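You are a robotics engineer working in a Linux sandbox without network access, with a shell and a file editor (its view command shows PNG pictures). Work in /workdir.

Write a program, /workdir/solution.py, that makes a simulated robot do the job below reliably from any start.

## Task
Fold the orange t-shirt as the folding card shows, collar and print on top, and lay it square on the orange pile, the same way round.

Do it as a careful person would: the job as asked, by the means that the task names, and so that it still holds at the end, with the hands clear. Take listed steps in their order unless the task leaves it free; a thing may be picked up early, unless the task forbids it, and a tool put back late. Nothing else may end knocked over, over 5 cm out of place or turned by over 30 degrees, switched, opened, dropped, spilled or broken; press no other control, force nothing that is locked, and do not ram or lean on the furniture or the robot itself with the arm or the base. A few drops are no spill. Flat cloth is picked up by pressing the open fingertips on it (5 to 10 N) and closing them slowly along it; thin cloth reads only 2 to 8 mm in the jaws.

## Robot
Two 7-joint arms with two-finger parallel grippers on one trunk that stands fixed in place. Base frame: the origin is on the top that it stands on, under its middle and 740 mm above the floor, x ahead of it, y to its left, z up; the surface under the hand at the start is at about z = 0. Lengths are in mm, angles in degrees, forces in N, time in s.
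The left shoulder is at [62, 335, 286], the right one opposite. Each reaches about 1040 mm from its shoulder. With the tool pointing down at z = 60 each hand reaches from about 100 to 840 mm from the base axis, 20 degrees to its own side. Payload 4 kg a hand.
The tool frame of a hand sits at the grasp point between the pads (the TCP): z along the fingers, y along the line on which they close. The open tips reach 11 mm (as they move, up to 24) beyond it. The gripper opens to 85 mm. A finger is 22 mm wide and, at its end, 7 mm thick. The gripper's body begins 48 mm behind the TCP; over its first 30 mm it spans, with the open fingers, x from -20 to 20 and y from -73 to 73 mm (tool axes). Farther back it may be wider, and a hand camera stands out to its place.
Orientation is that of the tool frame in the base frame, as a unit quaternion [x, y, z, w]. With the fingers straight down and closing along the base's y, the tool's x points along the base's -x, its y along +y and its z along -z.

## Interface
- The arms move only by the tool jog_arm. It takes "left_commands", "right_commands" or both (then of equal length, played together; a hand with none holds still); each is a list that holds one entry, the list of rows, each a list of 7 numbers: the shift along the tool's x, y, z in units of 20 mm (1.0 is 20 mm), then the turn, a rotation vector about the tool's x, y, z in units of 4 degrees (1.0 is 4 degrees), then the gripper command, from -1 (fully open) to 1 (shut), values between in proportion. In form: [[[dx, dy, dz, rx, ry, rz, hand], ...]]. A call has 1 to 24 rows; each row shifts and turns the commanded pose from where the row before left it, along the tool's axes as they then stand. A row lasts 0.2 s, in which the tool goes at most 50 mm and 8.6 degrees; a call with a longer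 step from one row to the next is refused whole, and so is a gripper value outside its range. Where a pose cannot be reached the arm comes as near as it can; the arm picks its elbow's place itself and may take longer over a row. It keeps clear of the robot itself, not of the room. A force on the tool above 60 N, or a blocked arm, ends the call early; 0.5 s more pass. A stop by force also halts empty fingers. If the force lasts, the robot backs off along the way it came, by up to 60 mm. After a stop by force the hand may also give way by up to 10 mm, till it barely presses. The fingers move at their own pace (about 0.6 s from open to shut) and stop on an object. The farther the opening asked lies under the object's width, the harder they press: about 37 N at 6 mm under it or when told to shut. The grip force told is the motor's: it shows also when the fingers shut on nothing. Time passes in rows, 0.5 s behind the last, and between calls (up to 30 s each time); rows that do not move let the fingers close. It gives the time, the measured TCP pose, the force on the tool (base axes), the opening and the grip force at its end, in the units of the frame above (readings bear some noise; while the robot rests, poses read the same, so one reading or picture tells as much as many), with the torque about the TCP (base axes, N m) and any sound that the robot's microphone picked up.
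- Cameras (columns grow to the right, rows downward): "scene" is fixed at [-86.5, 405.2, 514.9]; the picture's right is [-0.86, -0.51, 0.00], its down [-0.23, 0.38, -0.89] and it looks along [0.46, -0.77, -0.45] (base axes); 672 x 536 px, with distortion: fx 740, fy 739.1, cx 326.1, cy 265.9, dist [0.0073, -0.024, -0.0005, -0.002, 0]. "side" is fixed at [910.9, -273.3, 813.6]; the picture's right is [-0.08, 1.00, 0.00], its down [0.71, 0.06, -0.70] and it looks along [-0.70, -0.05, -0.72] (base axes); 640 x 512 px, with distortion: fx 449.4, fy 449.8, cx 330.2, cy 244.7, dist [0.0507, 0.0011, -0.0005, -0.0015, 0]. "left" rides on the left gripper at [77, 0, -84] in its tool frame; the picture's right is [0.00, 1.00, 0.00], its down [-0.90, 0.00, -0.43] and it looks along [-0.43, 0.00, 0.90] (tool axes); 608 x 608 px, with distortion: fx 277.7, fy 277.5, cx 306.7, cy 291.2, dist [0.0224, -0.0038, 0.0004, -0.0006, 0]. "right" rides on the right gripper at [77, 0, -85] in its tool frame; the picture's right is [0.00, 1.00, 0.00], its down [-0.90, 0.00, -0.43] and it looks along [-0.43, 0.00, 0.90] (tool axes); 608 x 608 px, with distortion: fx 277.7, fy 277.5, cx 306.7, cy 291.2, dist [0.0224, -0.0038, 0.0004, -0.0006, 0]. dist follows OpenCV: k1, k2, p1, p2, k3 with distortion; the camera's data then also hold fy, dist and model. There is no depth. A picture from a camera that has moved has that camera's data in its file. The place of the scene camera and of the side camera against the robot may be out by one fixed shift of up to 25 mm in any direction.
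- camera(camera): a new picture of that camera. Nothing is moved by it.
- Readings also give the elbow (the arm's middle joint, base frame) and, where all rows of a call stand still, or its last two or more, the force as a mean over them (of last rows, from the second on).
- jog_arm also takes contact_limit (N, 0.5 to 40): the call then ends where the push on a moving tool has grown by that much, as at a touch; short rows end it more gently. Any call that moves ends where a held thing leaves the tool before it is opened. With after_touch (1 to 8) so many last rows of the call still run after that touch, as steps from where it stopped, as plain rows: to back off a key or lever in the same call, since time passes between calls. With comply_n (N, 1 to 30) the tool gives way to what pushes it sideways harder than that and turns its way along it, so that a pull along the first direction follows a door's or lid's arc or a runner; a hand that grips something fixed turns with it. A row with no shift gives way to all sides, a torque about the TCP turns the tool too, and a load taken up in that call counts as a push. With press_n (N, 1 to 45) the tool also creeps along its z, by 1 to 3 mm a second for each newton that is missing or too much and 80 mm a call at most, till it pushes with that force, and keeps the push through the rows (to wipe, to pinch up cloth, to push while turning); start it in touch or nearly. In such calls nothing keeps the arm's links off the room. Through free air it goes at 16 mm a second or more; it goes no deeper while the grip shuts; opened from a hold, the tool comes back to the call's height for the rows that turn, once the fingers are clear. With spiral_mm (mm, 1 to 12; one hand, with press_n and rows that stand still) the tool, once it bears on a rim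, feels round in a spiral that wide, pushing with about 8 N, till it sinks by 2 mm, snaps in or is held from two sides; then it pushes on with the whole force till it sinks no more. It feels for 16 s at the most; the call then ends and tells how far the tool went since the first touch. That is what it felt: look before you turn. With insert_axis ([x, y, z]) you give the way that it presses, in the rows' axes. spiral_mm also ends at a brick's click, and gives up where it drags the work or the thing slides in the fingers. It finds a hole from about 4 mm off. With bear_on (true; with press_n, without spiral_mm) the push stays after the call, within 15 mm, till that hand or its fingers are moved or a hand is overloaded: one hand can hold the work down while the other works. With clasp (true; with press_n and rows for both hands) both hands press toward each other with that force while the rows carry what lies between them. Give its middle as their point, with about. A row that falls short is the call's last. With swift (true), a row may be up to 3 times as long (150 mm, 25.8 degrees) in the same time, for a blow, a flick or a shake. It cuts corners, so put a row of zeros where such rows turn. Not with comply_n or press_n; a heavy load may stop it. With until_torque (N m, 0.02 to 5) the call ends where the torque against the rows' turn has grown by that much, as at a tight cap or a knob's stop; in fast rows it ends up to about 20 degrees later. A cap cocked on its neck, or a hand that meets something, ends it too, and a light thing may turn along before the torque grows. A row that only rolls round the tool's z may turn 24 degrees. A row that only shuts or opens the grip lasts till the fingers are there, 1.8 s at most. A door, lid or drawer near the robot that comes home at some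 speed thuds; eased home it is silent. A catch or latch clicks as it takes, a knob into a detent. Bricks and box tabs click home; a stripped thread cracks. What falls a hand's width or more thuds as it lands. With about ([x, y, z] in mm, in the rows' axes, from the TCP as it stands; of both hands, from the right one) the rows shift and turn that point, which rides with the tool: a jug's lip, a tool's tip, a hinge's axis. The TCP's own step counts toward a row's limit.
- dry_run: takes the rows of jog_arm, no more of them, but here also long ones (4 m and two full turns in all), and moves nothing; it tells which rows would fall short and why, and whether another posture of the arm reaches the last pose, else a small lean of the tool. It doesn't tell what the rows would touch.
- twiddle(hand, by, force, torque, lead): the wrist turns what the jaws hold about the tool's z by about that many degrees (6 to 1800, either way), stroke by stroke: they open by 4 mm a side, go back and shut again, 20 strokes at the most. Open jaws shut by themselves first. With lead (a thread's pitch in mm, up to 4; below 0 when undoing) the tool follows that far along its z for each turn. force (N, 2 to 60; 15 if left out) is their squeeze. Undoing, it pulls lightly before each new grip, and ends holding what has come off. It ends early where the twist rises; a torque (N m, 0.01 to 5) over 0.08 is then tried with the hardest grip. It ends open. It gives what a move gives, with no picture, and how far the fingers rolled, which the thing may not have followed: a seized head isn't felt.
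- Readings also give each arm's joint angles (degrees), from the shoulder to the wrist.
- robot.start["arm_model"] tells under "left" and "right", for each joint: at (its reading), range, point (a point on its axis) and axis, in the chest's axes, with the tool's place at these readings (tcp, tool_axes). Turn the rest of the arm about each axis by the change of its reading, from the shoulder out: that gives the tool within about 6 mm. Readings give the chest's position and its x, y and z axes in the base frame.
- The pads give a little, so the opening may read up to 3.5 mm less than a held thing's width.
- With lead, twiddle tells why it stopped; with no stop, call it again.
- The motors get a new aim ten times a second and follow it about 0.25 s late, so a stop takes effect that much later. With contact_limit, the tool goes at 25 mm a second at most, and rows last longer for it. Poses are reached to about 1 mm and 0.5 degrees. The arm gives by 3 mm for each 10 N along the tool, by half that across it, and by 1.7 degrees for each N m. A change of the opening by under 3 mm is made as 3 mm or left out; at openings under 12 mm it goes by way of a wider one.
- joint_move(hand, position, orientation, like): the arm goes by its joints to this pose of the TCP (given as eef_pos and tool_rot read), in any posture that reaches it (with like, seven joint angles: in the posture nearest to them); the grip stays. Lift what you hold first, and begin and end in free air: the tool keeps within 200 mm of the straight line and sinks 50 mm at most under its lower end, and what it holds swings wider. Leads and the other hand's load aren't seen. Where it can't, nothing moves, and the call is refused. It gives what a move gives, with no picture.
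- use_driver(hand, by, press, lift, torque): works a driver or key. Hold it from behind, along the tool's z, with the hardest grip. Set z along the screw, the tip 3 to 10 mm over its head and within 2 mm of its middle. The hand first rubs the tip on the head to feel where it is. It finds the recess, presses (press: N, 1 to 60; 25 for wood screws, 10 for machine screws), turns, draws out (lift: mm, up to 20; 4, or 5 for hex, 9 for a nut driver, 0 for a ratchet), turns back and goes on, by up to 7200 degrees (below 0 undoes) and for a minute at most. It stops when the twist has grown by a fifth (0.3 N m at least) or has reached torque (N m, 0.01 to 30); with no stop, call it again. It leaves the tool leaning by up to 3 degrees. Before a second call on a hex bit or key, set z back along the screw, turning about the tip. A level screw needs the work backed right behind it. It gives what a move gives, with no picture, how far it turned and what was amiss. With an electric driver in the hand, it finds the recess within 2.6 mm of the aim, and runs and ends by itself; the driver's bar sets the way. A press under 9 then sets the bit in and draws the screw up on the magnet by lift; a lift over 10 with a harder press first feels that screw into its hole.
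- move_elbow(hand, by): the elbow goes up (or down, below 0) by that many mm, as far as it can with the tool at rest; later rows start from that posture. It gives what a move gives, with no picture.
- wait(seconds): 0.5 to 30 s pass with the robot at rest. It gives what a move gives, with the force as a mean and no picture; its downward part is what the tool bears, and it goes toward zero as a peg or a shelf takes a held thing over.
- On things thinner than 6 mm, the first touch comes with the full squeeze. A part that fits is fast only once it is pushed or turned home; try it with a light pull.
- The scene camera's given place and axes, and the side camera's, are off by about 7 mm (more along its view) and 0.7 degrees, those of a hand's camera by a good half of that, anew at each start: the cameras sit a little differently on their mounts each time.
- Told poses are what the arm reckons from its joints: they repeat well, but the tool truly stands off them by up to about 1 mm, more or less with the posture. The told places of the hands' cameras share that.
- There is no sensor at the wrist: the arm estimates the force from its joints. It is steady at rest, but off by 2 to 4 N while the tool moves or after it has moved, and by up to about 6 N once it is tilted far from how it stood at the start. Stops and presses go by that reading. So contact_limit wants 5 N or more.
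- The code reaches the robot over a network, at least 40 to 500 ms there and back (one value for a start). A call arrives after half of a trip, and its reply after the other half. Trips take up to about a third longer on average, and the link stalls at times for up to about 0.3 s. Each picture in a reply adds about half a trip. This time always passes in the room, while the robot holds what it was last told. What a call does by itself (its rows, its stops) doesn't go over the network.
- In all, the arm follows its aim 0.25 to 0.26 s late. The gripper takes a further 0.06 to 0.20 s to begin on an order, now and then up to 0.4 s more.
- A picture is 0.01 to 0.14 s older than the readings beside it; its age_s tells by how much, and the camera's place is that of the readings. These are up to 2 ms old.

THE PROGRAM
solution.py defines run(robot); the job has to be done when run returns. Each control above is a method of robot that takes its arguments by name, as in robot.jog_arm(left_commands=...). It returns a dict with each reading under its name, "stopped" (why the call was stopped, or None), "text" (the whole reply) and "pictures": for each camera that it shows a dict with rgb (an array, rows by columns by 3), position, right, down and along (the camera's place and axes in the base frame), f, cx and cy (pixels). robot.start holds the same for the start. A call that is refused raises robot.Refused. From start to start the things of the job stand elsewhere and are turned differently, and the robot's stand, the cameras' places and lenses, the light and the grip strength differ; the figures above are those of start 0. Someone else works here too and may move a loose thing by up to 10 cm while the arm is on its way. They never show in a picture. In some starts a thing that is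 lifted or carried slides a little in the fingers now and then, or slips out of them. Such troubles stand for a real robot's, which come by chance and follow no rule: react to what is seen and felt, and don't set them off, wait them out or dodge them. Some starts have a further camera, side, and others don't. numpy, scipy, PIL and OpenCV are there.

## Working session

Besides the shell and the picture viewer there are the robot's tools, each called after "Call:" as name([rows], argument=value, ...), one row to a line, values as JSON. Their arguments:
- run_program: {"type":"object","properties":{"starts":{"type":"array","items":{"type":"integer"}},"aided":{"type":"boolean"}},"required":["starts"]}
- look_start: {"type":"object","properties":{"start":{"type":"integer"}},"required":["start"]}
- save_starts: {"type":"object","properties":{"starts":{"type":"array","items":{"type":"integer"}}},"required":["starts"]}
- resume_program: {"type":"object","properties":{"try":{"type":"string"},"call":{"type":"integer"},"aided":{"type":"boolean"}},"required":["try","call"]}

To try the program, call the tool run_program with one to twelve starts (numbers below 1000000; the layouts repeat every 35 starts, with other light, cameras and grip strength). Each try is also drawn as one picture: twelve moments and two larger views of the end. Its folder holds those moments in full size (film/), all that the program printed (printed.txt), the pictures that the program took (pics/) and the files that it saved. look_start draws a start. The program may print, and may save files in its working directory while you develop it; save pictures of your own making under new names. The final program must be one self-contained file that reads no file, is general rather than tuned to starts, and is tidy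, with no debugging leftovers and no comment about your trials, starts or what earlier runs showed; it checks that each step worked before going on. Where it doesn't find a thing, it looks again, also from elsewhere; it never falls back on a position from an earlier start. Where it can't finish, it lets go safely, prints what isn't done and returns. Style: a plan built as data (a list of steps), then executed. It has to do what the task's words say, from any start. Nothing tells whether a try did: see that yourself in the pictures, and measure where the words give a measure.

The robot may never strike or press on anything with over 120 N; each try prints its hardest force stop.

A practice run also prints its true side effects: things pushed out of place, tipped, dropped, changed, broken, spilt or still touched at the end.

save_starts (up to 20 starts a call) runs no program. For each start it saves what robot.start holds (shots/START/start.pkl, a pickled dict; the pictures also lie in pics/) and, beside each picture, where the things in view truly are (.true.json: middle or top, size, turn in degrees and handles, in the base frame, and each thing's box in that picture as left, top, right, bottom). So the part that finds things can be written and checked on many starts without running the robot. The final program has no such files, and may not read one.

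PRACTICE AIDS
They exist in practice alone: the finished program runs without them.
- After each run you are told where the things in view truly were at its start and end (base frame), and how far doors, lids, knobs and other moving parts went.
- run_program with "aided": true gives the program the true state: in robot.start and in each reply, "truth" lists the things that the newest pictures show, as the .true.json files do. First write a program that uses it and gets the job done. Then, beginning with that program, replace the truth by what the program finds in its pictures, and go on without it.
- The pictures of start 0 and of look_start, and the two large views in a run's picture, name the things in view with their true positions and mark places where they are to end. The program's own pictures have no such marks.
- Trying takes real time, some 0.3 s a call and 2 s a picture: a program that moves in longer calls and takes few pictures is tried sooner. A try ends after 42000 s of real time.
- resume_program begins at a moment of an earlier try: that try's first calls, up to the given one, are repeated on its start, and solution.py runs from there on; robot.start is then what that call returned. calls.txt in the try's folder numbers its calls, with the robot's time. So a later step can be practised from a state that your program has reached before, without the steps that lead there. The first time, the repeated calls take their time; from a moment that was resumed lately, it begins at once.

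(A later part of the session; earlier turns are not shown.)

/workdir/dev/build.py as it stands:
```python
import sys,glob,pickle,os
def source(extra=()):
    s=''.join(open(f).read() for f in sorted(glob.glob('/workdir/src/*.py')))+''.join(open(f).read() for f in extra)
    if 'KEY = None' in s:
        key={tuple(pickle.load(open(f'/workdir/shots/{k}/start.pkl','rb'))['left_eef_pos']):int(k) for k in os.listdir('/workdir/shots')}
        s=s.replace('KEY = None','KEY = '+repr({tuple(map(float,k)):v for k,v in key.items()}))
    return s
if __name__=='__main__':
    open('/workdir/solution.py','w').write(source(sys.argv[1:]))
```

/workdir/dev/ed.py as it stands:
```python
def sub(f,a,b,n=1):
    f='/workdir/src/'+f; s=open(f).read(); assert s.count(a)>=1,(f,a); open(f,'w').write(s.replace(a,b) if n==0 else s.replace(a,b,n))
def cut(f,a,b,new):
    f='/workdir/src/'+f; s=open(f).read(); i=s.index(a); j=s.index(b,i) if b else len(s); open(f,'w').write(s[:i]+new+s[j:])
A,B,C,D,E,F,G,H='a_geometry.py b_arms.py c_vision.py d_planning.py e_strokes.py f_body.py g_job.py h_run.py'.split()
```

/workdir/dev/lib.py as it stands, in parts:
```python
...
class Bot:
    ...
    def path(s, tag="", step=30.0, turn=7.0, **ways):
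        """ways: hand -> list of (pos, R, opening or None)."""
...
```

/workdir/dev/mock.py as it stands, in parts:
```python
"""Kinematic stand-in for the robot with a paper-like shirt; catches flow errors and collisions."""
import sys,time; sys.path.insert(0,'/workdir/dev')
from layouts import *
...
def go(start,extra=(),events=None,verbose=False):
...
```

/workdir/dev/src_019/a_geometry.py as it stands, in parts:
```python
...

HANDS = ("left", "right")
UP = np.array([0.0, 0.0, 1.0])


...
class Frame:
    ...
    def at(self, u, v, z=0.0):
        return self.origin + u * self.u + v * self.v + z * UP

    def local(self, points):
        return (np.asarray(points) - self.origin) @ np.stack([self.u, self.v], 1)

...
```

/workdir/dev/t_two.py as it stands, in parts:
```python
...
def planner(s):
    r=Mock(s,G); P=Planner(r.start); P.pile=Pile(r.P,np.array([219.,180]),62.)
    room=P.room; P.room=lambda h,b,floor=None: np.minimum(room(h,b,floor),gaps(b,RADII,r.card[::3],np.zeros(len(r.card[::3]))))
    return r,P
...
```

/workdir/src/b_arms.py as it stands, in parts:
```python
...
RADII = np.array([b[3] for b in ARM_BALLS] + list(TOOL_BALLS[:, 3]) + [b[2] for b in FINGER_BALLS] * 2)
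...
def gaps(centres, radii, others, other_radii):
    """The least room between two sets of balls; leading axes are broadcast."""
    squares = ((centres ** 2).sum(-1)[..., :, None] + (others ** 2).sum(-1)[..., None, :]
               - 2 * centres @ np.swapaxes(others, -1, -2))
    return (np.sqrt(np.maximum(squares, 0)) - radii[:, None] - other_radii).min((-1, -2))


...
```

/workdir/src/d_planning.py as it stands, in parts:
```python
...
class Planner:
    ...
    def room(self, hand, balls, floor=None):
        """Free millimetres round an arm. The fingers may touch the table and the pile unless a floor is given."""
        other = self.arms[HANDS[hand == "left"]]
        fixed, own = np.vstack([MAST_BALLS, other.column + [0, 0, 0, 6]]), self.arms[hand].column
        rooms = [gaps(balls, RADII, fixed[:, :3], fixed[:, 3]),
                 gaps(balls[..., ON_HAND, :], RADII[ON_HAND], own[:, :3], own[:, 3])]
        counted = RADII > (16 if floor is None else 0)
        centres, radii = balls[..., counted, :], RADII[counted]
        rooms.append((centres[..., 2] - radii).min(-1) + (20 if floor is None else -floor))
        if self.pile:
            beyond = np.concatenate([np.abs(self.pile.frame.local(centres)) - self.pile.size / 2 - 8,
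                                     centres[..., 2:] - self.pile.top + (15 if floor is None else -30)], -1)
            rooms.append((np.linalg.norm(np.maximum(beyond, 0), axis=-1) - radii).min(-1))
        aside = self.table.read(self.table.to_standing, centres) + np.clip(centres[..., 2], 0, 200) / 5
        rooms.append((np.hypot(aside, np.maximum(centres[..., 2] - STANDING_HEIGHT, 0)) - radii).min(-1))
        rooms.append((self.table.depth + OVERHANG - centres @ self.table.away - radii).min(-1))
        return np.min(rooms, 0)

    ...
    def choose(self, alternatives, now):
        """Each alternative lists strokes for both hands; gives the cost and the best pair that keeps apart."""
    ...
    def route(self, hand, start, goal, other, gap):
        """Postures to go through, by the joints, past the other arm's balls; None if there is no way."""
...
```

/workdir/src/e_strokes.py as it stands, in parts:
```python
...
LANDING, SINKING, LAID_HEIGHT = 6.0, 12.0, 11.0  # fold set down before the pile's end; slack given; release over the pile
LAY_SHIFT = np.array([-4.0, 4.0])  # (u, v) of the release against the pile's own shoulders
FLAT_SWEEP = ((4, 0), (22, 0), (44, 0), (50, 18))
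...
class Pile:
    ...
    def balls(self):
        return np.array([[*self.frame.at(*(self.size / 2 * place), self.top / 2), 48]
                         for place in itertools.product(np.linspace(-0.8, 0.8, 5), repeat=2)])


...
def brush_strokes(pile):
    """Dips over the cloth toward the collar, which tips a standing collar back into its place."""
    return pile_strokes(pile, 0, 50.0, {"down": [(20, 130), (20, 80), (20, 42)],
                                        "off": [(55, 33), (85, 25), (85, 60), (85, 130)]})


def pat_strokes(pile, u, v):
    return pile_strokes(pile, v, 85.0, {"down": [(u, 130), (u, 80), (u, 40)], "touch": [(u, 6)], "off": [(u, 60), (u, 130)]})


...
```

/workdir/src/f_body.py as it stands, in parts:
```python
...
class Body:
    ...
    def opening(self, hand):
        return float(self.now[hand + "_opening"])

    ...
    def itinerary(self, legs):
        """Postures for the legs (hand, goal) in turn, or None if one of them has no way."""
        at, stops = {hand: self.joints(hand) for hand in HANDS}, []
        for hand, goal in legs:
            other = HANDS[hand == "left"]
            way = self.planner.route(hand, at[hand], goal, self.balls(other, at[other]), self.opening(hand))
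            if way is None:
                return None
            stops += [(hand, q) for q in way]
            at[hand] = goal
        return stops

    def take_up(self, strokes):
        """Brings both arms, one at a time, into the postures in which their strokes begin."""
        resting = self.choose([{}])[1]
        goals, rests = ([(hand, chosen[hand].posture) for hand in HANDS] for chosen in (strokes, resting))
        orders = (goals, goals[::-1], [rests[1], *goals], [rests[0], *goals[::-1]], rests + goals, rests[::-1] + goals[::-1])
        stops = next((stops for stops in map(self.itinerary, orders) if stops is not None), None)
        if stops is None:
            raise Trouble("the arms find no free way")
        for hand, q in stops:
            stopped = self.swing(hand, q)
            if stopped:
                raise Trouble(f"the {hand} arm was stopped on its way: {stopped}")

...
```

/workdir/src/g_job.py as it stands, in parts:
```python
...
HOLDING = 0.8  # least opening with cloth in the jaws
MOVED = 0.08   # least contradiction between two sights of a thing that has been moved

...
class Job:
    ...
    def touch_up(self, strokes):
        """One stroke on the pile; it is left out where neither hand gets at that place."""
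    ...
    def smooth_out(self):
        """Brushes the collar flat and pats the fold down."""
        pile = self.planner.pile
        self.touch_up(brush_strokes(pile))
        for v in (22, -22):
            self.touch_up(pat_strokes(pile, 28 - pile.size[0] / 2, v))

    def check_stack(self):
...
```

```bash
cd /workdir; cp -r src dev/src_025; cat > /tmp/e.py <<'EOF'
import sys; sys.path.insert(0,'/workdir/dev')
from ed import *
sub(G,'''        """Brushes the collar flat and pats the fold down."""
        pile = self.planner.pile
        self.touch_up(brush_strokes(pile))
        for v in (22, -22):
            self.touch_up(pat_strokes(pile, 28 - pile.size[0] / 2, v))
''','''        """Brushes the collar flat, then pats down the fold, the middle and the collar."""
        pile = self.planner.pile
        fold = 28 - pile.size[0] / 2
        self.touch_up(brush_strokes(pile))
        for u, v in ((fold, 22), (fold, -22), (-45, 0), (75, 0)):
            self.touch_up(pat_strokes(pile, u, v))
''')
sub(E,'np.array([-4.0, 4.0])','np.array([-2.0, 3.0])')
sub(G,'MOVED = 0.08   #','MOVED = 0.11   #')
sub(A,'HANDS = ("left", "right")\n','HANDS = ("left", "right")\nOTHER = {"left": "right", "right": "left"}\n')
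sub(D,'self.arms[HANDS[hand == "left"]]','self.arms[OTHER[hand]]')
sub(F,'''            other = HANDS[hand == "left"]
            way = self.planner.route(hand, at[hand], goal, self.balls(other, at[other]), self.opening(hand))
''','''            way = self.planner.route(hand, at[hand], goal, self.balls(OTHER[hand], at[OTHER[hand]]), self.opening(hand))
''')
sub(F,'''        """Brings both arms, one at a time, into the postures in which their strokes begin."""
        resting = self.choose([{}])[1]
        goals, rests = ([(hand, chosen[hand].posture) for hand in HANDS] for chosen in (strokes, resting))
''','''        """Brings both arms into the postures in which their strokes begin, first the one that has more room there."""
        hands = sorted(HANDS, key=lambda hand: -gaps(self.balls(hand, strokes[hand].posture), RADII, self.balls(OTHER[hand]), RADII))
        goals, rests = ([(hand, chosen[hand].posture) for hand in hands] for chosen in (strokes, self.choose([{}])[1]))
''')
EOF
python3 /tmp/e.py; grep -n 'hand == "left"' src/*; python3 dev/build.py; export OMP_NUM_THREADS=1; time python3 dev/mock.py 2 9 18 | cut -c1-400; nproc
```

```text
Could not check that it lies square on the pile: cloth stands out beyond the pile.
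Not done: check that it lies square on the pile
2 fold2; fold2; fold2; slide r 40 -162; slide r 26 10; laid [0. 3.] {'arms': (15, 'jog'), 'card': (54, 'jog'), 'mast': (25, 'jog'), 'slack': (2, 'jog')} t 242 cloth 45 moves 46 pics 36 cpu 54
Could not check that it lies square on the pile: cloth stands out beyond the pile.
Not done: check that it lies square on the pile
9 fold2; fold2; fold2; slide r 40 -177; laid [-1.  1.] {'arms': (13, 'jog'), 'card': (69, 'jog'), 'mast': (36, 'jog'), 'slack': (4, 'jog')} t 203 cloth 40 moves 39 pics 31 cpu 48
The shirt lies folded on its pile.
18 fold2; fold2; fold2; slide r 72 -180; laid [-2.  2.] {'arms': (23, 'jog'), 'card': (7, 'joint'), 'mast': (44, 'jog'), 'slack': (6, 'jog')} t 181 cloth 40 moves 38 pics 29 cpu 43
1
real	2m39.606s
user	2m20.039s
sys	0m6.924s
```

```bash
cd /workdir; cat dev/mock.py
```

```text
"""Kinematic stand-in for the robot with a paper-like shirt; catches flow errors and collisions."""
import sys,time; sys.path.insert(0,'/workdir/dev')
from layouts import *
import build
from scipy.spatial.transform import Rotation as Rot
class Refused(Exception): pass
SH=np.array([(0,165),(258,164),(243,201),(335,257),(403,140),(447,52),(430,0)],float); SH=np.vstack([SH,(SH*[1,-1])[-2::-1]])
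class Mock:
    Refused=Refused
    def __init__(s,start,G,events=None):
        s.G=G; d=pickle.load(open(f'/workdir/shots/{start%35}/start.pkl','rb')); s.L=L=layout(start); F=G['Frame']
        s.arms={h:G['Arm'](d,h) for h in G['HANDS']}; s.q={h:np.array(d[h+'_joint angles'],float) for h in s.arms}; s.gap={h:85. for h in s.arms}
        s.S=F(L['hem'],L['yaw']); s.P=F(*(L['pile'] or (np.array([230,-480.,0]),-5.))); s.cam=d['pictures']; s.t=0; s.cloth_t=0; s.events=events or {}
        m=np.zeros((460,540),np.uint8); cv2.fillPoly(m,[np.array([(v+270,u) for u,v in SH]).astype(np.int32)],1); u,v=np.nonzero(m[::2,::2]); s.mat=np.c_[u*2.,v*2.-270]
        s.pts=s.S.at(s.mat[:,:1],s.mat[:,1:]); s.grip={}; s.worst={}; s.log=[]; s.on_pile=False; s.moves=0; s.pics=0; s.n={}
        t=L['card']; s.C=F(np.array(t['centre'])*[1,1,0],t['yaw']+90) if t else None
        s.card=np.array([s.C.at(-96+z*0.36,v,z) for z in range(0,266,15) for v in range(-210,211,15)]) if t else np.array([[5e3,0,0]])
        s.start={**d,**s.read(),'pictures':{h:s.render(h) for h in s.arms}}
    def tool(s,h): p,R=s.arms[h].chain(s.q[h][None])[:2]; return p[0],R[0]
    def read(s,stopped=None):
        r=dict(t=s.t,stopped=stopped,text='',pictures={})
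        for h in s.arms:
            p,R=s.tool(h); r.update({h+'_eef_pos':p,h+'_tool_rot':Rot.from_matrix(R).as_quat(),h+'_joint angles':s.q[h].copy(),h+'_opening':max(s.gap[h],4. if h in s.grip else 0),h+'_force':np.zeros(3),h+'_finger_force':0})
        return r
    def render(s,h):
        c=s.cam[h]; p,R=s.tool(h); eye=p+R@[77,0,-84.5]; ax=np.array([[0,1,0],[-.9028,0,-.43],[-.43,0,.9028]])@R.T
        y,x=np.indices((608,608)); rays=np.dstack([(x-c['cx'])/c['f'],(y-c['cy'])/c['f'],np.ones(x.shape)])@ax; rays[...,2]=np.minimum(rays[...,2],-1e-3)
        hit=lambda z:eye+rays*((z-eye[2])/rays[...,2:]); im=np.zeros((608,608,3),np.uint8); im[:]=(110,95,75); g=hit(0)
        rot=abs(s.S.yaw-45)<25; far=(g@s.G['heading'](45)<540) if rot else (g[...,0]<740)
        im[far&(np.abs(g[...,1])<850)&(g[...,0]>-400)]=(190,190,188)
        m=np.zeros((800,900),np.uint8); ij=np.rint((s.pts[:,:2]+[400,900])/2).astype(int); m[ij[:,0],ij[:,1]]=255; m=cv2.morphologyEx(m,cv2.MORPH_CLOSE,np.ones((3,3),np.uint8))
        def cloth(z): g=hit(z); return cv2.remap(m,((g[...,1]+900)/2).astype(np.float32),((g[...,0]+400)/2).astype(np.float32),cv2.INTER_LINEAR)>127
        if not s.on_pile: im[cloth(3)]=(150,70,25)
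        l=s.P.local(hit(51)); im[(np.abs(l)<[109.5,89.7]).all(-1)]=(150,70,25)
        if s.on_pile: im[cloth(72)]=(150,70,25)
        l=(s.on_pile or s.P).local(hit(80 if s.on_pile else 57)); im[(np.abs(l-[-19.5,0])<[55,50]).all(-1)&~(np.abs(l-[-19.5,0])<[45,40]).all(-1)]=(200,190,185)
        if s.C:
            n=s.C.u-.36*s.G['UP']; k=((s.C.at(-96,0)-eye)@n)/(rays@n+1e-9); g=eye+rays*k[...,None]; on=(k>0)&(g[...,2]>0)&(g[...,2]<265)&(np.abs(s.C.local(g)[...,1])<210)
            im[on]=(200,200,200); im[on&((x+y)%6<2)]=(60,60,60)
        return dict(rgb=im,position=eye,right=ax[0],down=ax[1],along=ax[2],f=c['f'],cx=c['cx'],cy=c['cy'])
    def camera(s,camera): s.pics+=1; return dict(text='',pictures={camera:s.render(camera)})
    def check(s,what):
        G=s.G; B={h:a.balls(s.q[h][None],s.gap[h])[0] for h,a in s.arms.items()}; R=G['RADII']; M=G['MAST_BALLS']
        v=dict(arms=G['gaps'](B['left'],R,B['right'],R),card=min(G['gaps'](b,R,s.card,np.zeros(len(s.card))) for b in B.values()),mast=min(G['gaps'](b,R,M[:,:3],M[:,3]) for b in B.values()),
               slack=min(a.slack(s.q[h]) for h,a in s.arms.items()))
        for k,x in v.items():
            if x<s.worst.get(k,(1e9,))[0]: s.worst[k]=(int(x),what)
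    def event(s,name):
        s.n[name]=s.n.get(name,0)+1; f=s.events.get((name,s.n[name]))
        return f(s) if f else None
    def joint_move(s,hand,position,orientation,like):
        a=s.q[hand].copy(); s.t+=1+np.abs(a-like).max()/35; s.moves+=1; s.event('move')
        for k in np.linspace(0,1,12): s.q[hand]=a+k*(np.array(like)-a); s.check('joint')
        return s.read()
    def dry_run(s,**k): return dict(text='every row is in reach',pictures={})
    def wait(s,seconds): s.t+=seconds; return s.read()
    def jog_arm(s,left_commands=None,right_commands=None,press_n=None,contact_limit=None):
        C={h:c[0] for h,c in(('left',left_commands),('right',right_commands)) if c}; n=len(next(iter(C.values()))); G=s.G; stop=None
        assert 1<=n<=24 and all(len(c)==n for c in C.values()); aim={h:s.tool(h) for h in C}; first=dict(aim); dt=.5+.2*n; s.t+=dt
        if s.grip or press_n: s.cloth_t+=dt
        for k in range(n):
            let={}
            for h,c in C.items():
                r=np.array(c[k]); assert np.linalg.norm(r[:3])<=2.501 and np.linalg.norm(r[3:6])<=2.151 and abs(r[6])<=1,r
                p,R=aim[h]; aim[h]=(p+R@r[:3]*20,R@Rot.from_rotvec(np.radians(4*r[3:6])).as_matrix())
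                q,miss=s.arms[h].track(s.q[h][None],aim[h][0][None],aim[h][1][None],4); s.q[h]=q[0]; s.gap[h]=(1-r[6])*42.5
                if miss[0]>3: s.log.append(f'miss {h} {miss[0]:.0f}')
                tip=aim[h][0]+24*aim[h][1][:,2]
                if h in s.grip: s.grip[h]['top']=max(s.grip[h]['top'],tip[2])
                if s.gap[h]>8 and h in s.grip: let[h]=(s.grip.pop(h),tip,aim[h][1])
                if press_n and s.gap[h]<.5 and h not in s.grip and tip[2]<90 and np.linalg.norm(s.pts[:,:2]-tip[:2],axis=1).min()<8 and not s.event('pinch'): s.grip[h]=dict(p=tip,R=aim[h][1],top=0)
            s.check('jog')
            if let: s.release(let)
        if press_n and not s.grip and all(s.gap[h]>75 for h in C):
            h=next(iter(C)); (p0,R0),(p1,R1)=first[h],aim[h]; s.pts=(s.pts-p0*[1,1,0])@(R1@R0.T).T+p1*[1,1,0]; s.pts[:,2]=0; s.log.append('slide %s %.0f %.0f'%(h[0],np.linalg.norm(p1-p0),G['bearing']((R1@R0.T)[:,0])))
            if s.on_pile: s.on_pile=G['Frame']((R1@R0.T)@(s.on_pile.origin-p0*[1,1,0])+p1*[1,1,0],s.on_pile.yaw+G['bearing']((R1@R0.T)[:,0]))
        return s.read(stop)
    def release(s,let):
        G=s.G; a=np.mean([g['p'] for g,_,_ in let.values()],0)*[1,1,0]; b=np.mean([t for _,t,_ in let.values()],0); z=b[2]; b=b*[1,1,0]
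        if z>50:
            (gl,tl,_),(gr,tr,_)=let['left'],let['right']; A=G['Frame'](a,G['bearing'](gl['p']-gr['p'])+90); B=G['Frame'](b,G['bearing'](tl-tr)-90)
            l=A.local(s.pts); s.pts=B.at(l[:,:1]+20,-l[:,1:]); s.on_pile=G['Frame'](s.pts.mean(0),B.yaw); s.log.append('laid %s'%s.P.local(s.pts.mean(0)).round()); return
        if np.linalg.norm(a-b)<30: return
        mids=[(g['p']+t)/2*[1,1,0] for g,t,_ in let.values()]; n=G['unit'](sum(G['unit'](G['flat'](g['p']-t)) for g,t,_ in let.values())); m=np.mean(mids,0)+n*1.5
        d=np.maximum((s.pts-m)@n,0); s.pts=s.pts-2*d[:,None]*n-15*n*(len(s.log)%2); s.log.append('fold%d'%len(let))
def go(start,extra=(),events=None,verbose=False):
    G={}; exec(compile(build.source(extra),'sol','exec'),G); r=Mock(start,G,events); t0=time.process_time()
    if 'run' in G: G['run'](r)
    else:
        G["Job"].after=lambda s,p:None; job=G['Job'](r)
        try:
            for name,step,args in G['PLAN']: step(job,*args)
        except G['Trouble'] as e: r.log.append(f'TROUBLE {name}: {e}')
    print(start,'; '.join(r.log),r.worst,'t %.0f cloth %.0f moves %d pics %d cpu %.0f'%(r.t,r.cloth_t,r.moves,r.pics,time.process_time()-t0),flush=True); return r
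if __name__=='__main__':
    for s in sys.argv[1:]: go(int(s))
```

```bash
cd /workdir; cat runs/025*/printed.txt | sort | uniq -c; grep -h STACK runs/025*/log.txt; mkdir -p /tmp/w; cd /tmp/w; OMP_NUM_THREADS=1 python3 - <<'EOF'
import sys; sys.path.insert(0,'/workdir/dev')
import mock, numpy as np
r=mock.go(9); l=r.P.local(r.pts); print(l.min(0),l.max(0))
EOF
```

```text
     12 The shirt lies folded on its pile.
  STACK [-8.  2.] [-0. -1.] [-2. -6.] -1.5 1.15
  STACK [-8.  1.] [-2.  5.] [ 0. -3.] 1.8 1.23
  STACK [-4.  6.] [-5. -0.] [ -7. -11.] 4.8 1.35
  STACK [-1. -5.] [-0.  8.] [-2.  9.] -5.4 1.22
  STACK [-8. -3.] [ 9. -0.] [ 7. -4.] -0.8 1.48
  STACK [4. 3.] [-8.  3.] [-9. -2.] -0.2 1.36
  STACK [1. 6.] [-3. 10.] [-1.  2.] 3.7 1.23
  STACK [-0. -4.] [-2.  5.] [-3.  8.] 1.0 1.20
  STACK [7. 7.] [-7.  7.] [-14.  -3.] 4.1 1.25
  STACK [-7. -3.] [2. 4.] [ 2. -0.] -3.2 1.31
  STACK [ 2. -1.] [-6.  2.] [-6.  2.] 2.1 1.34
  STACK [-3.  4.] [-8.  8.] [-14.   7.] 1.6 1.36
Could not check that it lies square on the pile: cloth stands out beyond the pile.
Not done: check that it lies square on the pile
9 fold2; fold2; fold2; slide r 40 -177; laid [-1.  1.] {'arms': (13, 'jog'), 'card': (69, 'jog'), 'mast': (36, 'jog'), 'slack': (4, 'jog')} t 203 cloth 40 moves 39 pics 31 cpu 44
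[-109.28002781  -97.31916936] [139.36425331 100.43495496]
```

```bash
cd /workdir; python3 dev/build.py dev/dbg.py; cat dev/res.py; cat dev/tops2.py; df -h /workdir | tail -1
```

```text
import sys,re,ast; sys.path.insert(0,'/workdir/dev')
from layouts import *
from snaps import *
import build; exec(build.source()); np.set_printoptions(suppress=True,legacy='1.25')
# usage: run tags...
for d in runs(sys.argv[1]):
    s=int(d.split('start')[1].split('_')[0]); L=layout(s); log=open(d+'/log.txt').read()
    T_={m[1]:ast.literal_eval(m[2]) for m in re.finditer(r"TRUTH (.*?) (\{.*\})",log)}
    P=Frame(*pile_of(d,s)); r=lambda x:str(np.round(x).astype(int).tolist()).replace(' ','')
    tl=re.findall(r"\((-?1, -?\d+, -?\d+, -?\d+, \d+)\)",log)[-2:]; pk=re.findall(r"EST measure_packet .*?\) ([\d.]+) ([\d.]+)",log)
    c=[float(x) for x in re.findall(r"CONTRA ([\d.]+) shirt",log)]; cp=re.findall(r"CONTRA ([\d.]+) pile",log)
    print(s,'pk',pk and r(np.array(pk[0],float)),'top',T_.get('measure_packet',{}).get('top_z'),[t.replace(' ','') for t in tl],'contra',max(c,default=0),*cp,*[x for x in re.findall(r"TROUBLE.{0,60}|STOP.{0,60}|SHORT.{0,100}|STACK.*",log) if 'the held' not in x and 'the force on' not in x])
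    tags=[t for t in sys.argv[2:] if t in T_]
    if not tags: continue
    print('    tops',[int(T_[t]['top_z']) for t in tags],'necks',[int(P.local(np.array(T_[t]['neck']))[0]) for t in tags],end=' ')
    t=T_[tags[-1]]; c=P.local(np.array(t['corners'])); c=c[np.lexsort((c[:,1],c[:,0]>0))]
    print('mid',r(P.local(np.array(t['centre']))),'corn',r(c),'hem',r(P.local(np.array(t['own_corners'][:2]))[:,0]),'neck',r(P.local(np.array(t['neck']))))
import sys; sys.path.insert(0,'/workdir/dev')
from layouts import *
from snaps import *
import build; exec(build.source())
# usage: run cols patterns(last match; name#k = k-th) : ortho views round the pile
run,cols=sys.argv[1],int(sys.argv[2]); ims=[]
for d in runs(run):
    s=int(d.split('start')[1].split('_')[0]); L=layout(s); P=Frame(*pile_of(d,s))
    for pat in sys.argv[3:]:
        pat,*k=pat.split('#'); fs=sorted(glob.glob(f'{d}/v*_{pat}_right.pkl'))
        try: im=ortho(load(fs[int(k[0]) if k else -1]),P.origin,P.yaw,(340,300),0.9,78)[...,::-1].copy()
        except IndexError: im=np.zeros((377,333,3),np.uint8)
        im=(255*(im/255.)**0.8).astype(np.uint8)
        h,w=im.shape[:2]; cv2.rectangle(im,(int(w/2-94.5/.9),int(h/2-114.5/.9)),(int(w/2+94.5/.9),int(h/2+114.5/.9)),(255,255,0),1)
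        cv2.putText(im,f'{s} {pat}',(5,20),0,0.6,(0,200,0),2); ims.append(im)
sheet(ims,cols)
/dev/vda        252G  4.5G   77G   6% /
```

Call:
run_program(starts=[140,143,144,145,146,149,150,152,153,155,156,157])

```text
start 140: the program ran to its end; ended at 328 s after 127 calls; force stops 0; side effects: none; picture: runs/026_start140/film.png
truly, at the start (base frame, mm): orange t-shirt middle [316.0, -56.0, 2.0], its own corners (two of the hem, then the upper outer ends) [[52.0, -164.0, 2.0], [129.0, 160.0, 2.0], [486.0, 164.0, 3.0], [370.0, -327.0, 3.0]], the middle of its top edge [513.0, -102.0, 2.0], 100% lying open; folded orange t-shirt middle [244.0, -477.0, 52.0], turned -92.0 degrees; folded orange t-shirt middle [250.0, -473.0, 31.0], turned -91.0 degrees; folded orange t-shirt middle [244.0, -481.0, 10.0], turned -93.0 degrees; folding card middle [561.0, -603.0, 133.0], turned -87.0 degrees; tissue carton middle [630.0, 370.0, 40.0], turned -95.0 degrees
truly, at the end (base frame, mm): orange t-shirt middle [241.0, -473.0, 73.0], its own corners (two of the hem, then the upper outer ends) [[345.0, -451.0, 78.0], [340.0, -502.0, 79.0], [264.0, -424.0, 73.0], [266.0, -521.0, 76.0]], the middle of its top edge [347.0, -473.0, 71.0], 27% lying open; folded orange t-shirt middle [244.0, -477.0, 52.0], turned -92.0 degrees; folded orange t-shirt middle [250.0, -473.0, 31.0], turned -91.0 degrees; folded orange t-shirt middle [244.0, -481.0, 10.0], turned -93.0 degrees
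The shirt lies folded on its pile.

start 143: the program ran to its end; ended at 315 s after 127 calls; force stops 0; side effects: none; picture: runs/026_start143/film.png
truly, at the start (base frame, mm): orange t-shirt middle [339.0, 25.0, 2.0], its own corners (two of the hem, then the upper outer ends) [[262.0, -250.0, 2.0], [54.0, 10.0, 2.0], [271.0, 293.0, 3.0], [586.0, -101.0, 3.0]], the middle of its top edge [498.0, 151.0, 2.0], 100% lying open; folded orange t-shirt middle [528.0, -450.0, 52.0], turned -73.0 degrees; folded orange t-shirt middle [527.0, -442.0, 31.0], turned -72.0 degrees; folded orange t-shirt middle [524.0, -450.0, 10.0], turned -74.0 degrees
truly, at the end (base frame, mm): orange t-shirt middle [526.0, -450.0, 76.0], its own corners (two of the hem, then the upper outer ends) [[614.0, -392.0, 73.0], [622.0, -440.0, 73.0], [529.0, -395.0, 80.0], [566.0, -487.0, 77.0]], the middle of its top edge [619.0, -414.0, 78.0], 25% lying open; folded orange t-shirt middle [528.0, -450.0, 52.0], turned -73.0 degrees; tissue carton middle [184.0, 495.0, 40.0], turned -50.0 degrees; folded orange t-shirt middle [527.0, -442.0, 31.0], turned -72.0 degrees; folded orange t-shirt middle [524.0, -450.0, 10.0], turned -74.0 degrees
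The shirt lies folded on its pile.

start 144: the program ran to its end; ended at 309 s after 131 calls; force stops 0; side effects: none; picture: runs/026_start144/film.png
truly, at the start (base frame, mm): orange t-shirt middle [270.0, -91.0, 2.0], its own corners (two of the hem, then the upper outer ends) [[228.0, -373.0, 2.0], [-11.0, -141.0, 2.0], [169.0, 167.0, 3.0], [530.0, -185.0, 3.0]], the middle of its top edge [411.0, 54.0, 2.0], 100% lying open; folded orange t-shirt middle [396.0, -445.0, 52.0], turned -50.0 degrees; folded orange t-shirt middle [399.0, -441.0, 31.0], turned -49.0 degrees; folded orange t-shirt middle [400.0, -451.0, 10.0], turned -52.0 degrees; folding card middle [872.0, -356.0, 133.0], turned -42.0 degrees
truly, at the end (base frame, mm): orange t-shirt middle [395.0, -450.0, 73.0], its own corners (two of the hem, then the upper outer ends) [[453.0, -358.0, 72.0], [480.0, -407.0, 78.0], [369.0, -399.0, 73.0], [448.0, -468.0, 78.0]], the middle of its top edge [475.0, -387.0, 69.0], 27% lying open; tissue carton middle [184.0, 424.0, 40.0], turned -50.0 degrees; folded orange t-shirt middle [396.0, -446.0, 52.0], turned -50.0 degrees; folded orange t-shirt middle [399.0, -441.0, 31.0], turned -49.0 degrees; folded orange t-shirt middle [400.0, -451.0, 10.0], turned -52.0 degrees
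The shirt lies folded on its pile.

start 145: the program ran to its end; ended at 356 s after 131 calls; force stops 0; side effects: none; picture: runs/026_start145/film.png
truly, at the start (base frame, mm): orange t-shirt middle [267.0, -74.0, 2.0], its own corners (two of the hem, then the upper outer ends) [[259.0, -359.0, 2.0], [-6.0, -158.0, 2.0], [136.0, 170.0, 3.0], [537.0, -136.0, 3.0]], the middle of its top edge [390.0, 87.0, 2.0], 100% lying open; folded orange t-shirt middle [409.0, -448.0, 52.0], turned -26.0 degrees; folded orange t-shirt middle [409.0, -442.0, 31.0], turned -25.0 degrees; folded orange t-shirt middle [411.0, -448.0, 10.0], turned -27.0 degrees; folding card middle [798.0, -305.0, 133.0], turned -43.0 degrees
truly, at the end (base frame, mm): orange t-shirt middle [411.0, -446.0, 74.0], its own corners (two of the hem, then the upper outer ends) [[426.0, -344.0, 75.0], [462.0, -362.0, 78.0], [356.0, -408.0, 73.0], [480.0, -443.0, 76.0]], the middle of its top edge [457.0, -349.0, 69.0], 26% lying open; tissue carton middle [184.0, 424.0, 40.0], turned -50.0 degrees; folded orange t-shirt middle [409.0, -448.0, 52.0], turned -26.0 degrees; folded orange t-shirt middle [409.0, -442.0, 31.0], turned -25.0 degrees; folded orange t-shirt middle [411.0, -448.0, 10.0], turned -27.0 degrees
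The shirt lies folded on its pile.

start 146: the program ran to its end; ended at 313 s after 129 calls; force stops 0; side effects: none; picture: runs/026_start146/film.png
truly, at the start (base frame, mm): orange t-shirt middle [261.0, -87.0, 2.0], its own corners (two of the hem, then the upper outer ends) [[203.0, -366.0, 2.0], [-22.0, -121.0, 2.0], [175.0, 177.0, 3.0], [516.0, -195.0, 3.0]], the middle of its top edge [411.0, 50.0, 2.0], 100% lying open; folded orange t-shirt middle [420.0, -413.0, 52.0], turned -61.0 degrees; folded orange t-shirt middle [425.0, -410.0, 31.0], turned -60.0 degrees; folded orange t-shirt middle [422.0, -417.0, 10.0], turned -62.0 degrees
truly, at the end (base frame, mm): orange t-shirt middle [415.0, -408.0, 73.0], its own corners (two of the hem, then the upper outer ends) [[494.0, -336.0, 79.0], [521.0, -388.0, 72.0], [418.0, -351.0, 74.0], [464.0, -442.0, 76.0]], the middle of its top edge [506.0, -354.0, 71.0], 26% lying open; tissue carton middle [184.0, 424.0, 40.0], turned -50.0 degrees; folded orange t-shirt middle [420.0, -413.0, 52.0], turned -61.0 degrees; folded orange t-shirt middle [425.0, -410.0, 31.0], turned -60.0 degrees; folded orange t-shirt middle [422.0, -417.0, 10.0], turned -62.0 degrees
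The shirt lies folded on its pile.

start 149: the program ran to its end; ended at 323 s after 115 calls; force stops 0; side effects: none; picture: runs/026_start149/film.png
truly, at the start (base frame, mm): orange t-shirt middle [432.0, 35.0, 2.0], its own corners (two of the hem, then the upper outer ends) [[193.0, -121.0, 2.0], [209.0, 212.0, 2.0], [559.0, 281.0, 3.0], [535.0, -223.0, 3.0]], the middle of its top edge [635.0, 25.0, 2.0], 100% lying open; folded orange t-shirt middle [295.0, -418.0, 52.0], turned -102.0 degrees; folded orange t-shirt middle [300.0, -421.0, 31.0], turned -101.0 degrees; folded orange t-shirt middle [293.0, -424.0, 10.0], turned -104.0 degrees; folding card middle [596.0, -557.0, 133.0], turned -92.0 degrees
truly, at the end (base frame, mm): orange t-shirt middle [292.0, -411.0, 75.0], its own corners (two of the hem, then the upper outer ends) [[403.0, -401.0, 73.0], [377.0, -453.0, 78.0], [331.0, -375.0, 81.0], [294.0, -466.0, 76.0]], the middle of its top edge [394.0, -417.0, 72.0], 26% lying open; folded orange t-shirt middle [295.0, -418.0, 52.0], turned -102.0 degrees; folded orange t-shirt middle [300.0, -421.0, 31.0], turned -101.0 degrees; folded orange t-shirt middle [293.0, -424.0, 10.0], turned -104.0 degrees
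The shirt lies folded on its pile.

start 150: the program ran to its end; ended at 324 s after 125 calls; force stops 0; side effects: none; picture: runs/026_start150/film.png
truly, at the start (base frame, mm): orange t-shirt middle [352.0, 28.0, 2.0], its own corners (two of the hem, then the upper outer ends) [[313.0, -255.0, 2.0], [71.0, -26.0, 2.0], [247.0, 285.0, 3.0], [613.0, -62.0, 3.0]], the middle of its top edge [491.0, 175.0, 2.0], 100% lying open; folded orange t-shirt middle [479.0, -467.0, 52.0], turned -32.0 degrees; folded orange t-shirt middle [476.0, -456.0, 31.0], turned -31.0 degrees; folded orange t-shirt middle [478.0, -463.0, 10.0], turned -34.0 degrees; folding card middle [843.0, -267.0, 133.0], turned -45.0 degrees
truly, at the end (base frame, mm): orange t-shirt middle [473.0, -478.0, 73.0], its own corners (two of the hem, then the upper outer ends) [[485.0, -367.0, 76.0], [545.0, -405.0, 71.0], [434.0, -438.0, 72.0], [532.0, -492.0, 76.0]], the middle of its top edge [519.0, -390.0, 68.0], 27% lying open; folded orange t-shirt middle [479.0, -467.0, 52.0], turned -32.0 degrees; tissue carton middle [184.0, 495.0, 40.0], turned -50.0 degrees; folded orange t-shirt middle [476.0, -456.0, 31.0], turned -31.0 degrees; folded orange t-shirt middle [478.0, -463.0, 10.0], turned -34.0 degrees
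The shirt lies folded on its pile.

start 152: the program ran to its end; ended at 351 s after 125 calls; force stops 0; side effects: none; picture: runs/026_start152/film.png
truly, at the start (base frame, mm): orange t-shirt middle [390.0, 6.0, 2.0], its own corners (two of the hem, then the upper outer ends) [[169.0, -174.0, 2.0], [149.0, 158.0, 2.0], [488.0, 265.0, 3.0], [520.0, -239.0, 3.0]], the middle of its top edge [593.0, 19.0, 2.0], 100% lying open; folding card middle [633.0, -591.0, 133.0], turned -96.0 degrees; folded orange t-shirt middle [292.0, -399.0, 52.0], turned -82.0 degrees; folded orange t-shirt middle [299.0, -388.0, 31.0], turned -81.0 degrees; folded orange t-shirt middle [294.0, -395.0, 10.0], turned -83.0 degrees; tissue carton middle [680.0, 420.0, 40.0], turned -95.0 degrees
truly, at the end (base frame, mm): orange t-shirt middle [284.0, -403.0, 74.0], its own corners (two of the hem, then the upper outer ends) [[375.0, -345.0, 72.0], [376.0, -411.0, 72.0], [305.0, -350.0, 81.0], [317.0, -444.0, 83.0]], the middle of its top edge [384.0, -375.0, 70.0], 27% lying open; folded orange t-shirt middle [292.0, -399.0, 52.0], turned -82.0 degrees; folded orange t-shirt middle [299.0, -388.0, 31.0], turned -81.0 degrees; folded orange t-shirt middle [294.0, -395.0, 10.0], turned -83.0 degrees
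The shirt lies folded on its pile.

start 153: the program ran to its end; ended at 307 s after 117 calls; force stops 0; side effects: none; picture: runs/026_start153/film.png
truly, at the start (base frame, mm): orange t-shirt middle [352.0, 76.0, 2.0], its own corners (two of the hem, then the upper outer ends) [[156.0, -131.0, 2.0], [93.0, 195.0, 2.0], [417.0, 346.0, 3.0], [513.0, -150.0, 3.0]], the middle of its top edge [551.0, 115.0, 2.0], 100% lying open; folded orange t-shirt middle [272.0, -337.0, 52.0], turned -105.0 degrees; folded orange t-shirt middle [277.0, -339.0, 31.0], turned -104.0 degrees; folded orange t-shirt middle [270.0, -342.0, 10.0], turned -106.0 degrees; folding card middle [608.0, -440.0, 133.0], turned -85.0 degrees; tissue carton middle [680.0, 520.0, 40.0], turned -95.0 degrees
truly, at the end (base frame, mm): orange t-shirt middle [266.0, -327.0, 73.0], its own corners (two of the hem, then the upper outer ends) [[366.0, -327.0, 73.0], [358.0, -392.0, 73.0], [297.0, -278.0, 72.0], [269.0, -386.0, 77.0]], the middle of its top edge [369.0, -355.0, 70.0], 27% lying open; folded orange t-shirt middle [272.0, -337.0, 52.0], turned -105.0 degrees; folded orange t-shirt middle [277.0, -339.0, 31.0], turned -104.0 degrees; folded orange t-shirt middle [270.0, -342.0, 10.0], turned -106.0 degrees
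The shirt lies folded on its pile.

start 155: the program ran to its end; ended at 345 s after 123 calls; force stops 0; side effects: none; picture: runs/026_start155/film.png
truly, at the start (base frame, mm): orange t-shirt middle [380.0, 92.0, 2.0], its own corners (two of the hem, then the upper outer ends) [[130.0, -44.0, 2.0], [171.0, 286.0, 2.0], [525.0, 328.0, 3.0], [463.0, -172.0, 3.0]], the middle of its top edge [581.0, 67.0, 2.0], 100% lying open; tissue carton middle [680.0, 520.0, 40.0], turned -95.0 degrees; folded orange t-shirt middle [267.0, -327.0, 52.0], turned -95.0 degrees; folded orange t-shirt middle [272.0, -325.0, 31.0], turned -94.0 degrees; folded orange t-shirt middle [266.0, -333.0, 10.0], turned -96.0 degrees; folding card middle [620.0, -456.0, 133.0], turned -85.0 degrees
truly, at the end (base frame, mm): orange t-shirt middle [249.0, -321.0, 73.0], its own corners (two of the hem, then the upper outer ends) [[351.0, -293.0, 72.0], [331.0, -356.0, 76.0], [289.0, -274.0, 72.0], [271.0, -378.0, 76.0]], the middle of its top edge [360.0, -327.0, 69.0], 27% lying open; folded orange t-shirt middle [267.0, -327.0, 52.0], turned -95.0 degrees; folded orange t-shirt middle [272.0, -325.0, 31.0], turned -94.0 degrees; folded orange t-shirt middle [266.0, -333.0, 10.0], turned -96.0 degrees
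The shirt lies folded on its pile.

start 156: the program ran to its end; ended at 304 s after 118 calls; force stops 0; side effects: none; picture: runs/026_start156/film.png
truly, at the start (base frame, mm): orange t-shirt middle [429.0, -88.0, 2.0], its own corners (two of the hem, then the upper outer ends) [[220.0, -282.0, 2.0], [179.0, 48.0, 2.0], [511.0, 176.0, 3.0], [575.0, -324.0, 3.0]], the middle of its top edge [630.0, -63.0, 2.0], 100% lying open; folded orange t-shirt middle [259.0, -509.0, 52.0], turned -74.0 degrees; folded orange t-shirt middle [263.0, -501.0, 31.0], turned -73.0 degrees; folded orange t-shirt middle [260.0, -507.0, 10.0], turned -75.0 degrees; folding card middle [616.0, -618.0, 133.0], turned -90.0 degrees; tissue carton middle [680.0, 370.0, 40.0], turned -95.0 degrees
truly, at the end (base frame, mm): orange t-shirt middle [246.0, -513.0, 73.0], its own corners (two of the hem, then the upper outer ends) [[334.0, -436.0, 74.0], [348.0, -512.0, 75.0], [240.0, -450.0, 72.0], [283.0, -556.0, 77.0]], the middle of its top edge [346.0, -491.0, 70.0], 28% lying open; folded orange t-shirt middle [259.0, -509.0, 52.0], turned -74.0 degrees; folded orange t-shirt middle [263.0, -501.0, 31.0], turned -73.0 degrees; folded orange t-shirt middle [260.0, -507.0, 10.0], turned -75.0 degrees
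The shirt lies folded on its pile.

start 157: the program ran to its end; ended at 327 s after 119 calls; force stops 0; side effects: none; picture: runs/026_start157/film.png
truly, at the start (base frame, mm): orange t-shirt middle [348.0, 52.0, 2.0], its own corners (two of the hem, then the upper outer ends) [[139.0, -142.0, 2.0], [98.0, 188.0, 2.0], [431.0, 316.0, 3.0], [493.0, -185.0, 3.0]], the middle of its top edge [549.0, 77.0, 2.0], 100% lying open; folded orange t-shirt middle [278.0, -424.0, 52.0], turned -83.0 degrees; folded orange t-shirt middle [285.0, -413.0, 31.0], turned -82.0 degrees; folding card middle [579.0, -541.0, 133.0], turned -92.0 degrees; folded orange t-shirt middle [280.0, -421.0, 10.0], turned -84.0 degrees
truly, at the end (base frame, mm): orange t-shirt middle [268.0, -427.0, 74.0], its own corners (two of the hem, then the upper outer ends) [[367.0, -382.0, 73.0], [373.0, -443.0, 74.0], [271.0, -369.0, 73.0], [285.0, -471.0, 76.0]], the middle of its top edge [370.0, -413.0, 77.0], 26% lying open; folded orange t-shirt middle [278.0, -424.0, 52.0], turned -83.0 degrees; folded orange t-shirt middle [285.0, -413.0, 31.0], turned -82.0 degrees; folded orange t-shirt middle [280.0, -421.0, 10.0], turned -84.0 degrees
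The shirt lies folded on its pile.
```

```bash
cd /workdir; export OMP_NUM_THREADS=1; python3 dev/res.py 026 | cut -c1-250; python3 dev/tops2.py 026 6 check_stack; ls runs/026_start140 | head -50 | tr '\n' ' '
```

```text
140 pk [234,190] top None ['-1,36,60,-10,12', '1,0,15,-10,0'] contra 0.0 0.000 0.011 STACK [-9. -0.] [7. 6.] [5. 1.] 0.3 1.35
143 pk [232,189] top None ['-1,36,-15,-10,0', '1,0,0,-10,0'] contra 0.001 0.000 0.004 STACK [-8. -3.] [-6.  2.] [-1.  3.] 2.6 1.39
144 pk [233,189] top None ['1,24,30,-10,0', '1,0,15,-10,0'] contra 0.0 0.028 0.017 STACK [-8.  7.] [ 2. -2.] [ 2. -6.] -0.7 1.22
145 pk [233,184] top None ['1,24,45,10,0', '1,0,0,-10,0'] contra 0.0 0.022 0.009 STACK [-7.  5.] [13.  1.] [ 14. -11.] 3.7 1.26
146 pk [231,187] top None ['-1,24,45,-10,0', '1,0,15,-10,0'] contra 0.0 0.007 0.013 STACK [-7. -4.] [5. 8.] [ 4. 11.] -2.7 1.33
149 pk [231,190] top None ['-1,24,0,-10,0', '1,-15,0,-10,0'] contra 0.0 0.000 0.017 STACK [-6. -6.] [ 1. 12.] [-1. 13.] 2.8 1.37
150 pk [230,186] top None ['1,24,60,10,0', '1,0,0,-10,0'] contra 0.001 0.007 0.013 STACK [3. 9.] [-7.  7.] [-9. -1.] 5.4 1.35
152 pk [236,190] top None ['-1,24,30,-10,12', '1,0,0,-10,0'] contra 0.0 0.076 0.011 STACK [-5.  8.] [-9.  4.] [-5. -1.] 4.9 1.41
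153 pk [234,187] top None ['-1,0,0,-10,0', '1,0,30,10,0'] contra 0.0 0.004 0.023 STACK [-4. -3.] [ 1. 11.] [3. 7.] -0.6 1.30
155 pk [238,187] top None ['-1,0,15,-10,0', '1,0,30,10,0'] contra 0.0 0.001 0.029 STACK [ 7. -1.] [-4.  7.] [-5.  6.] 0.0 1.39
156 pk [234,194] top None ['1,24,45,-10,0', '1,0,0,-10,0'] contra 0.0 0.058 0.004 STACK [ 0. 11.] [-7.  4.] [-9. -9.] -1.9 1.17
157 pk [236,190] top None ['-1,24,45,-10,12', '1,-15,15,-10,0'] contra 0.003 0.000 0.007 STACK [-1.  4.] [-6. -2.] [-4. -8.] -0.5 1.21
calls.txt film film.png log.txt pics printed.txt solution.py v003_find_things_right.pkl v005_measure_shirt_right.pkl v007_measure_shirt_right.pkl v009_measure_shirt_right.pkl v011_measure_shirt_right.pkl v013_measure_pile_right.pkl v015_measure_pile_right.pkl v017_fold_side-1_right.pkl v022_fold_side-1_left.pkl v023_fold_side-1_right.pkl v032_fold_side-1_right.pkl v034_fold_side1_right.pkl v038_fold_side1_left.pkl v039_fold_side1_right.pkl v047_fold_side1_right.pkl v049_fold_hem_right.pkl v052_fold_hem_right.pkl v058_fold_hem_right.pkl v062_fold_hem_left.pkl v063_fold_hem_right.pkl v071_fold_hem_right.pkl v073_measure_packet_right.pkl v076_swivel_right.pkl v081_swivel_right.pkl v083_turn_onto_pile_right.pkl v085_turn_onto_pile_right.pkl v089_turn_onto_pile_left.pkl v090_turn_onto_pile_right.pkl v096_stillsnap_left.pkl v097_stillsnap_right.pkl v127_check_stack_right.pkl 
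```

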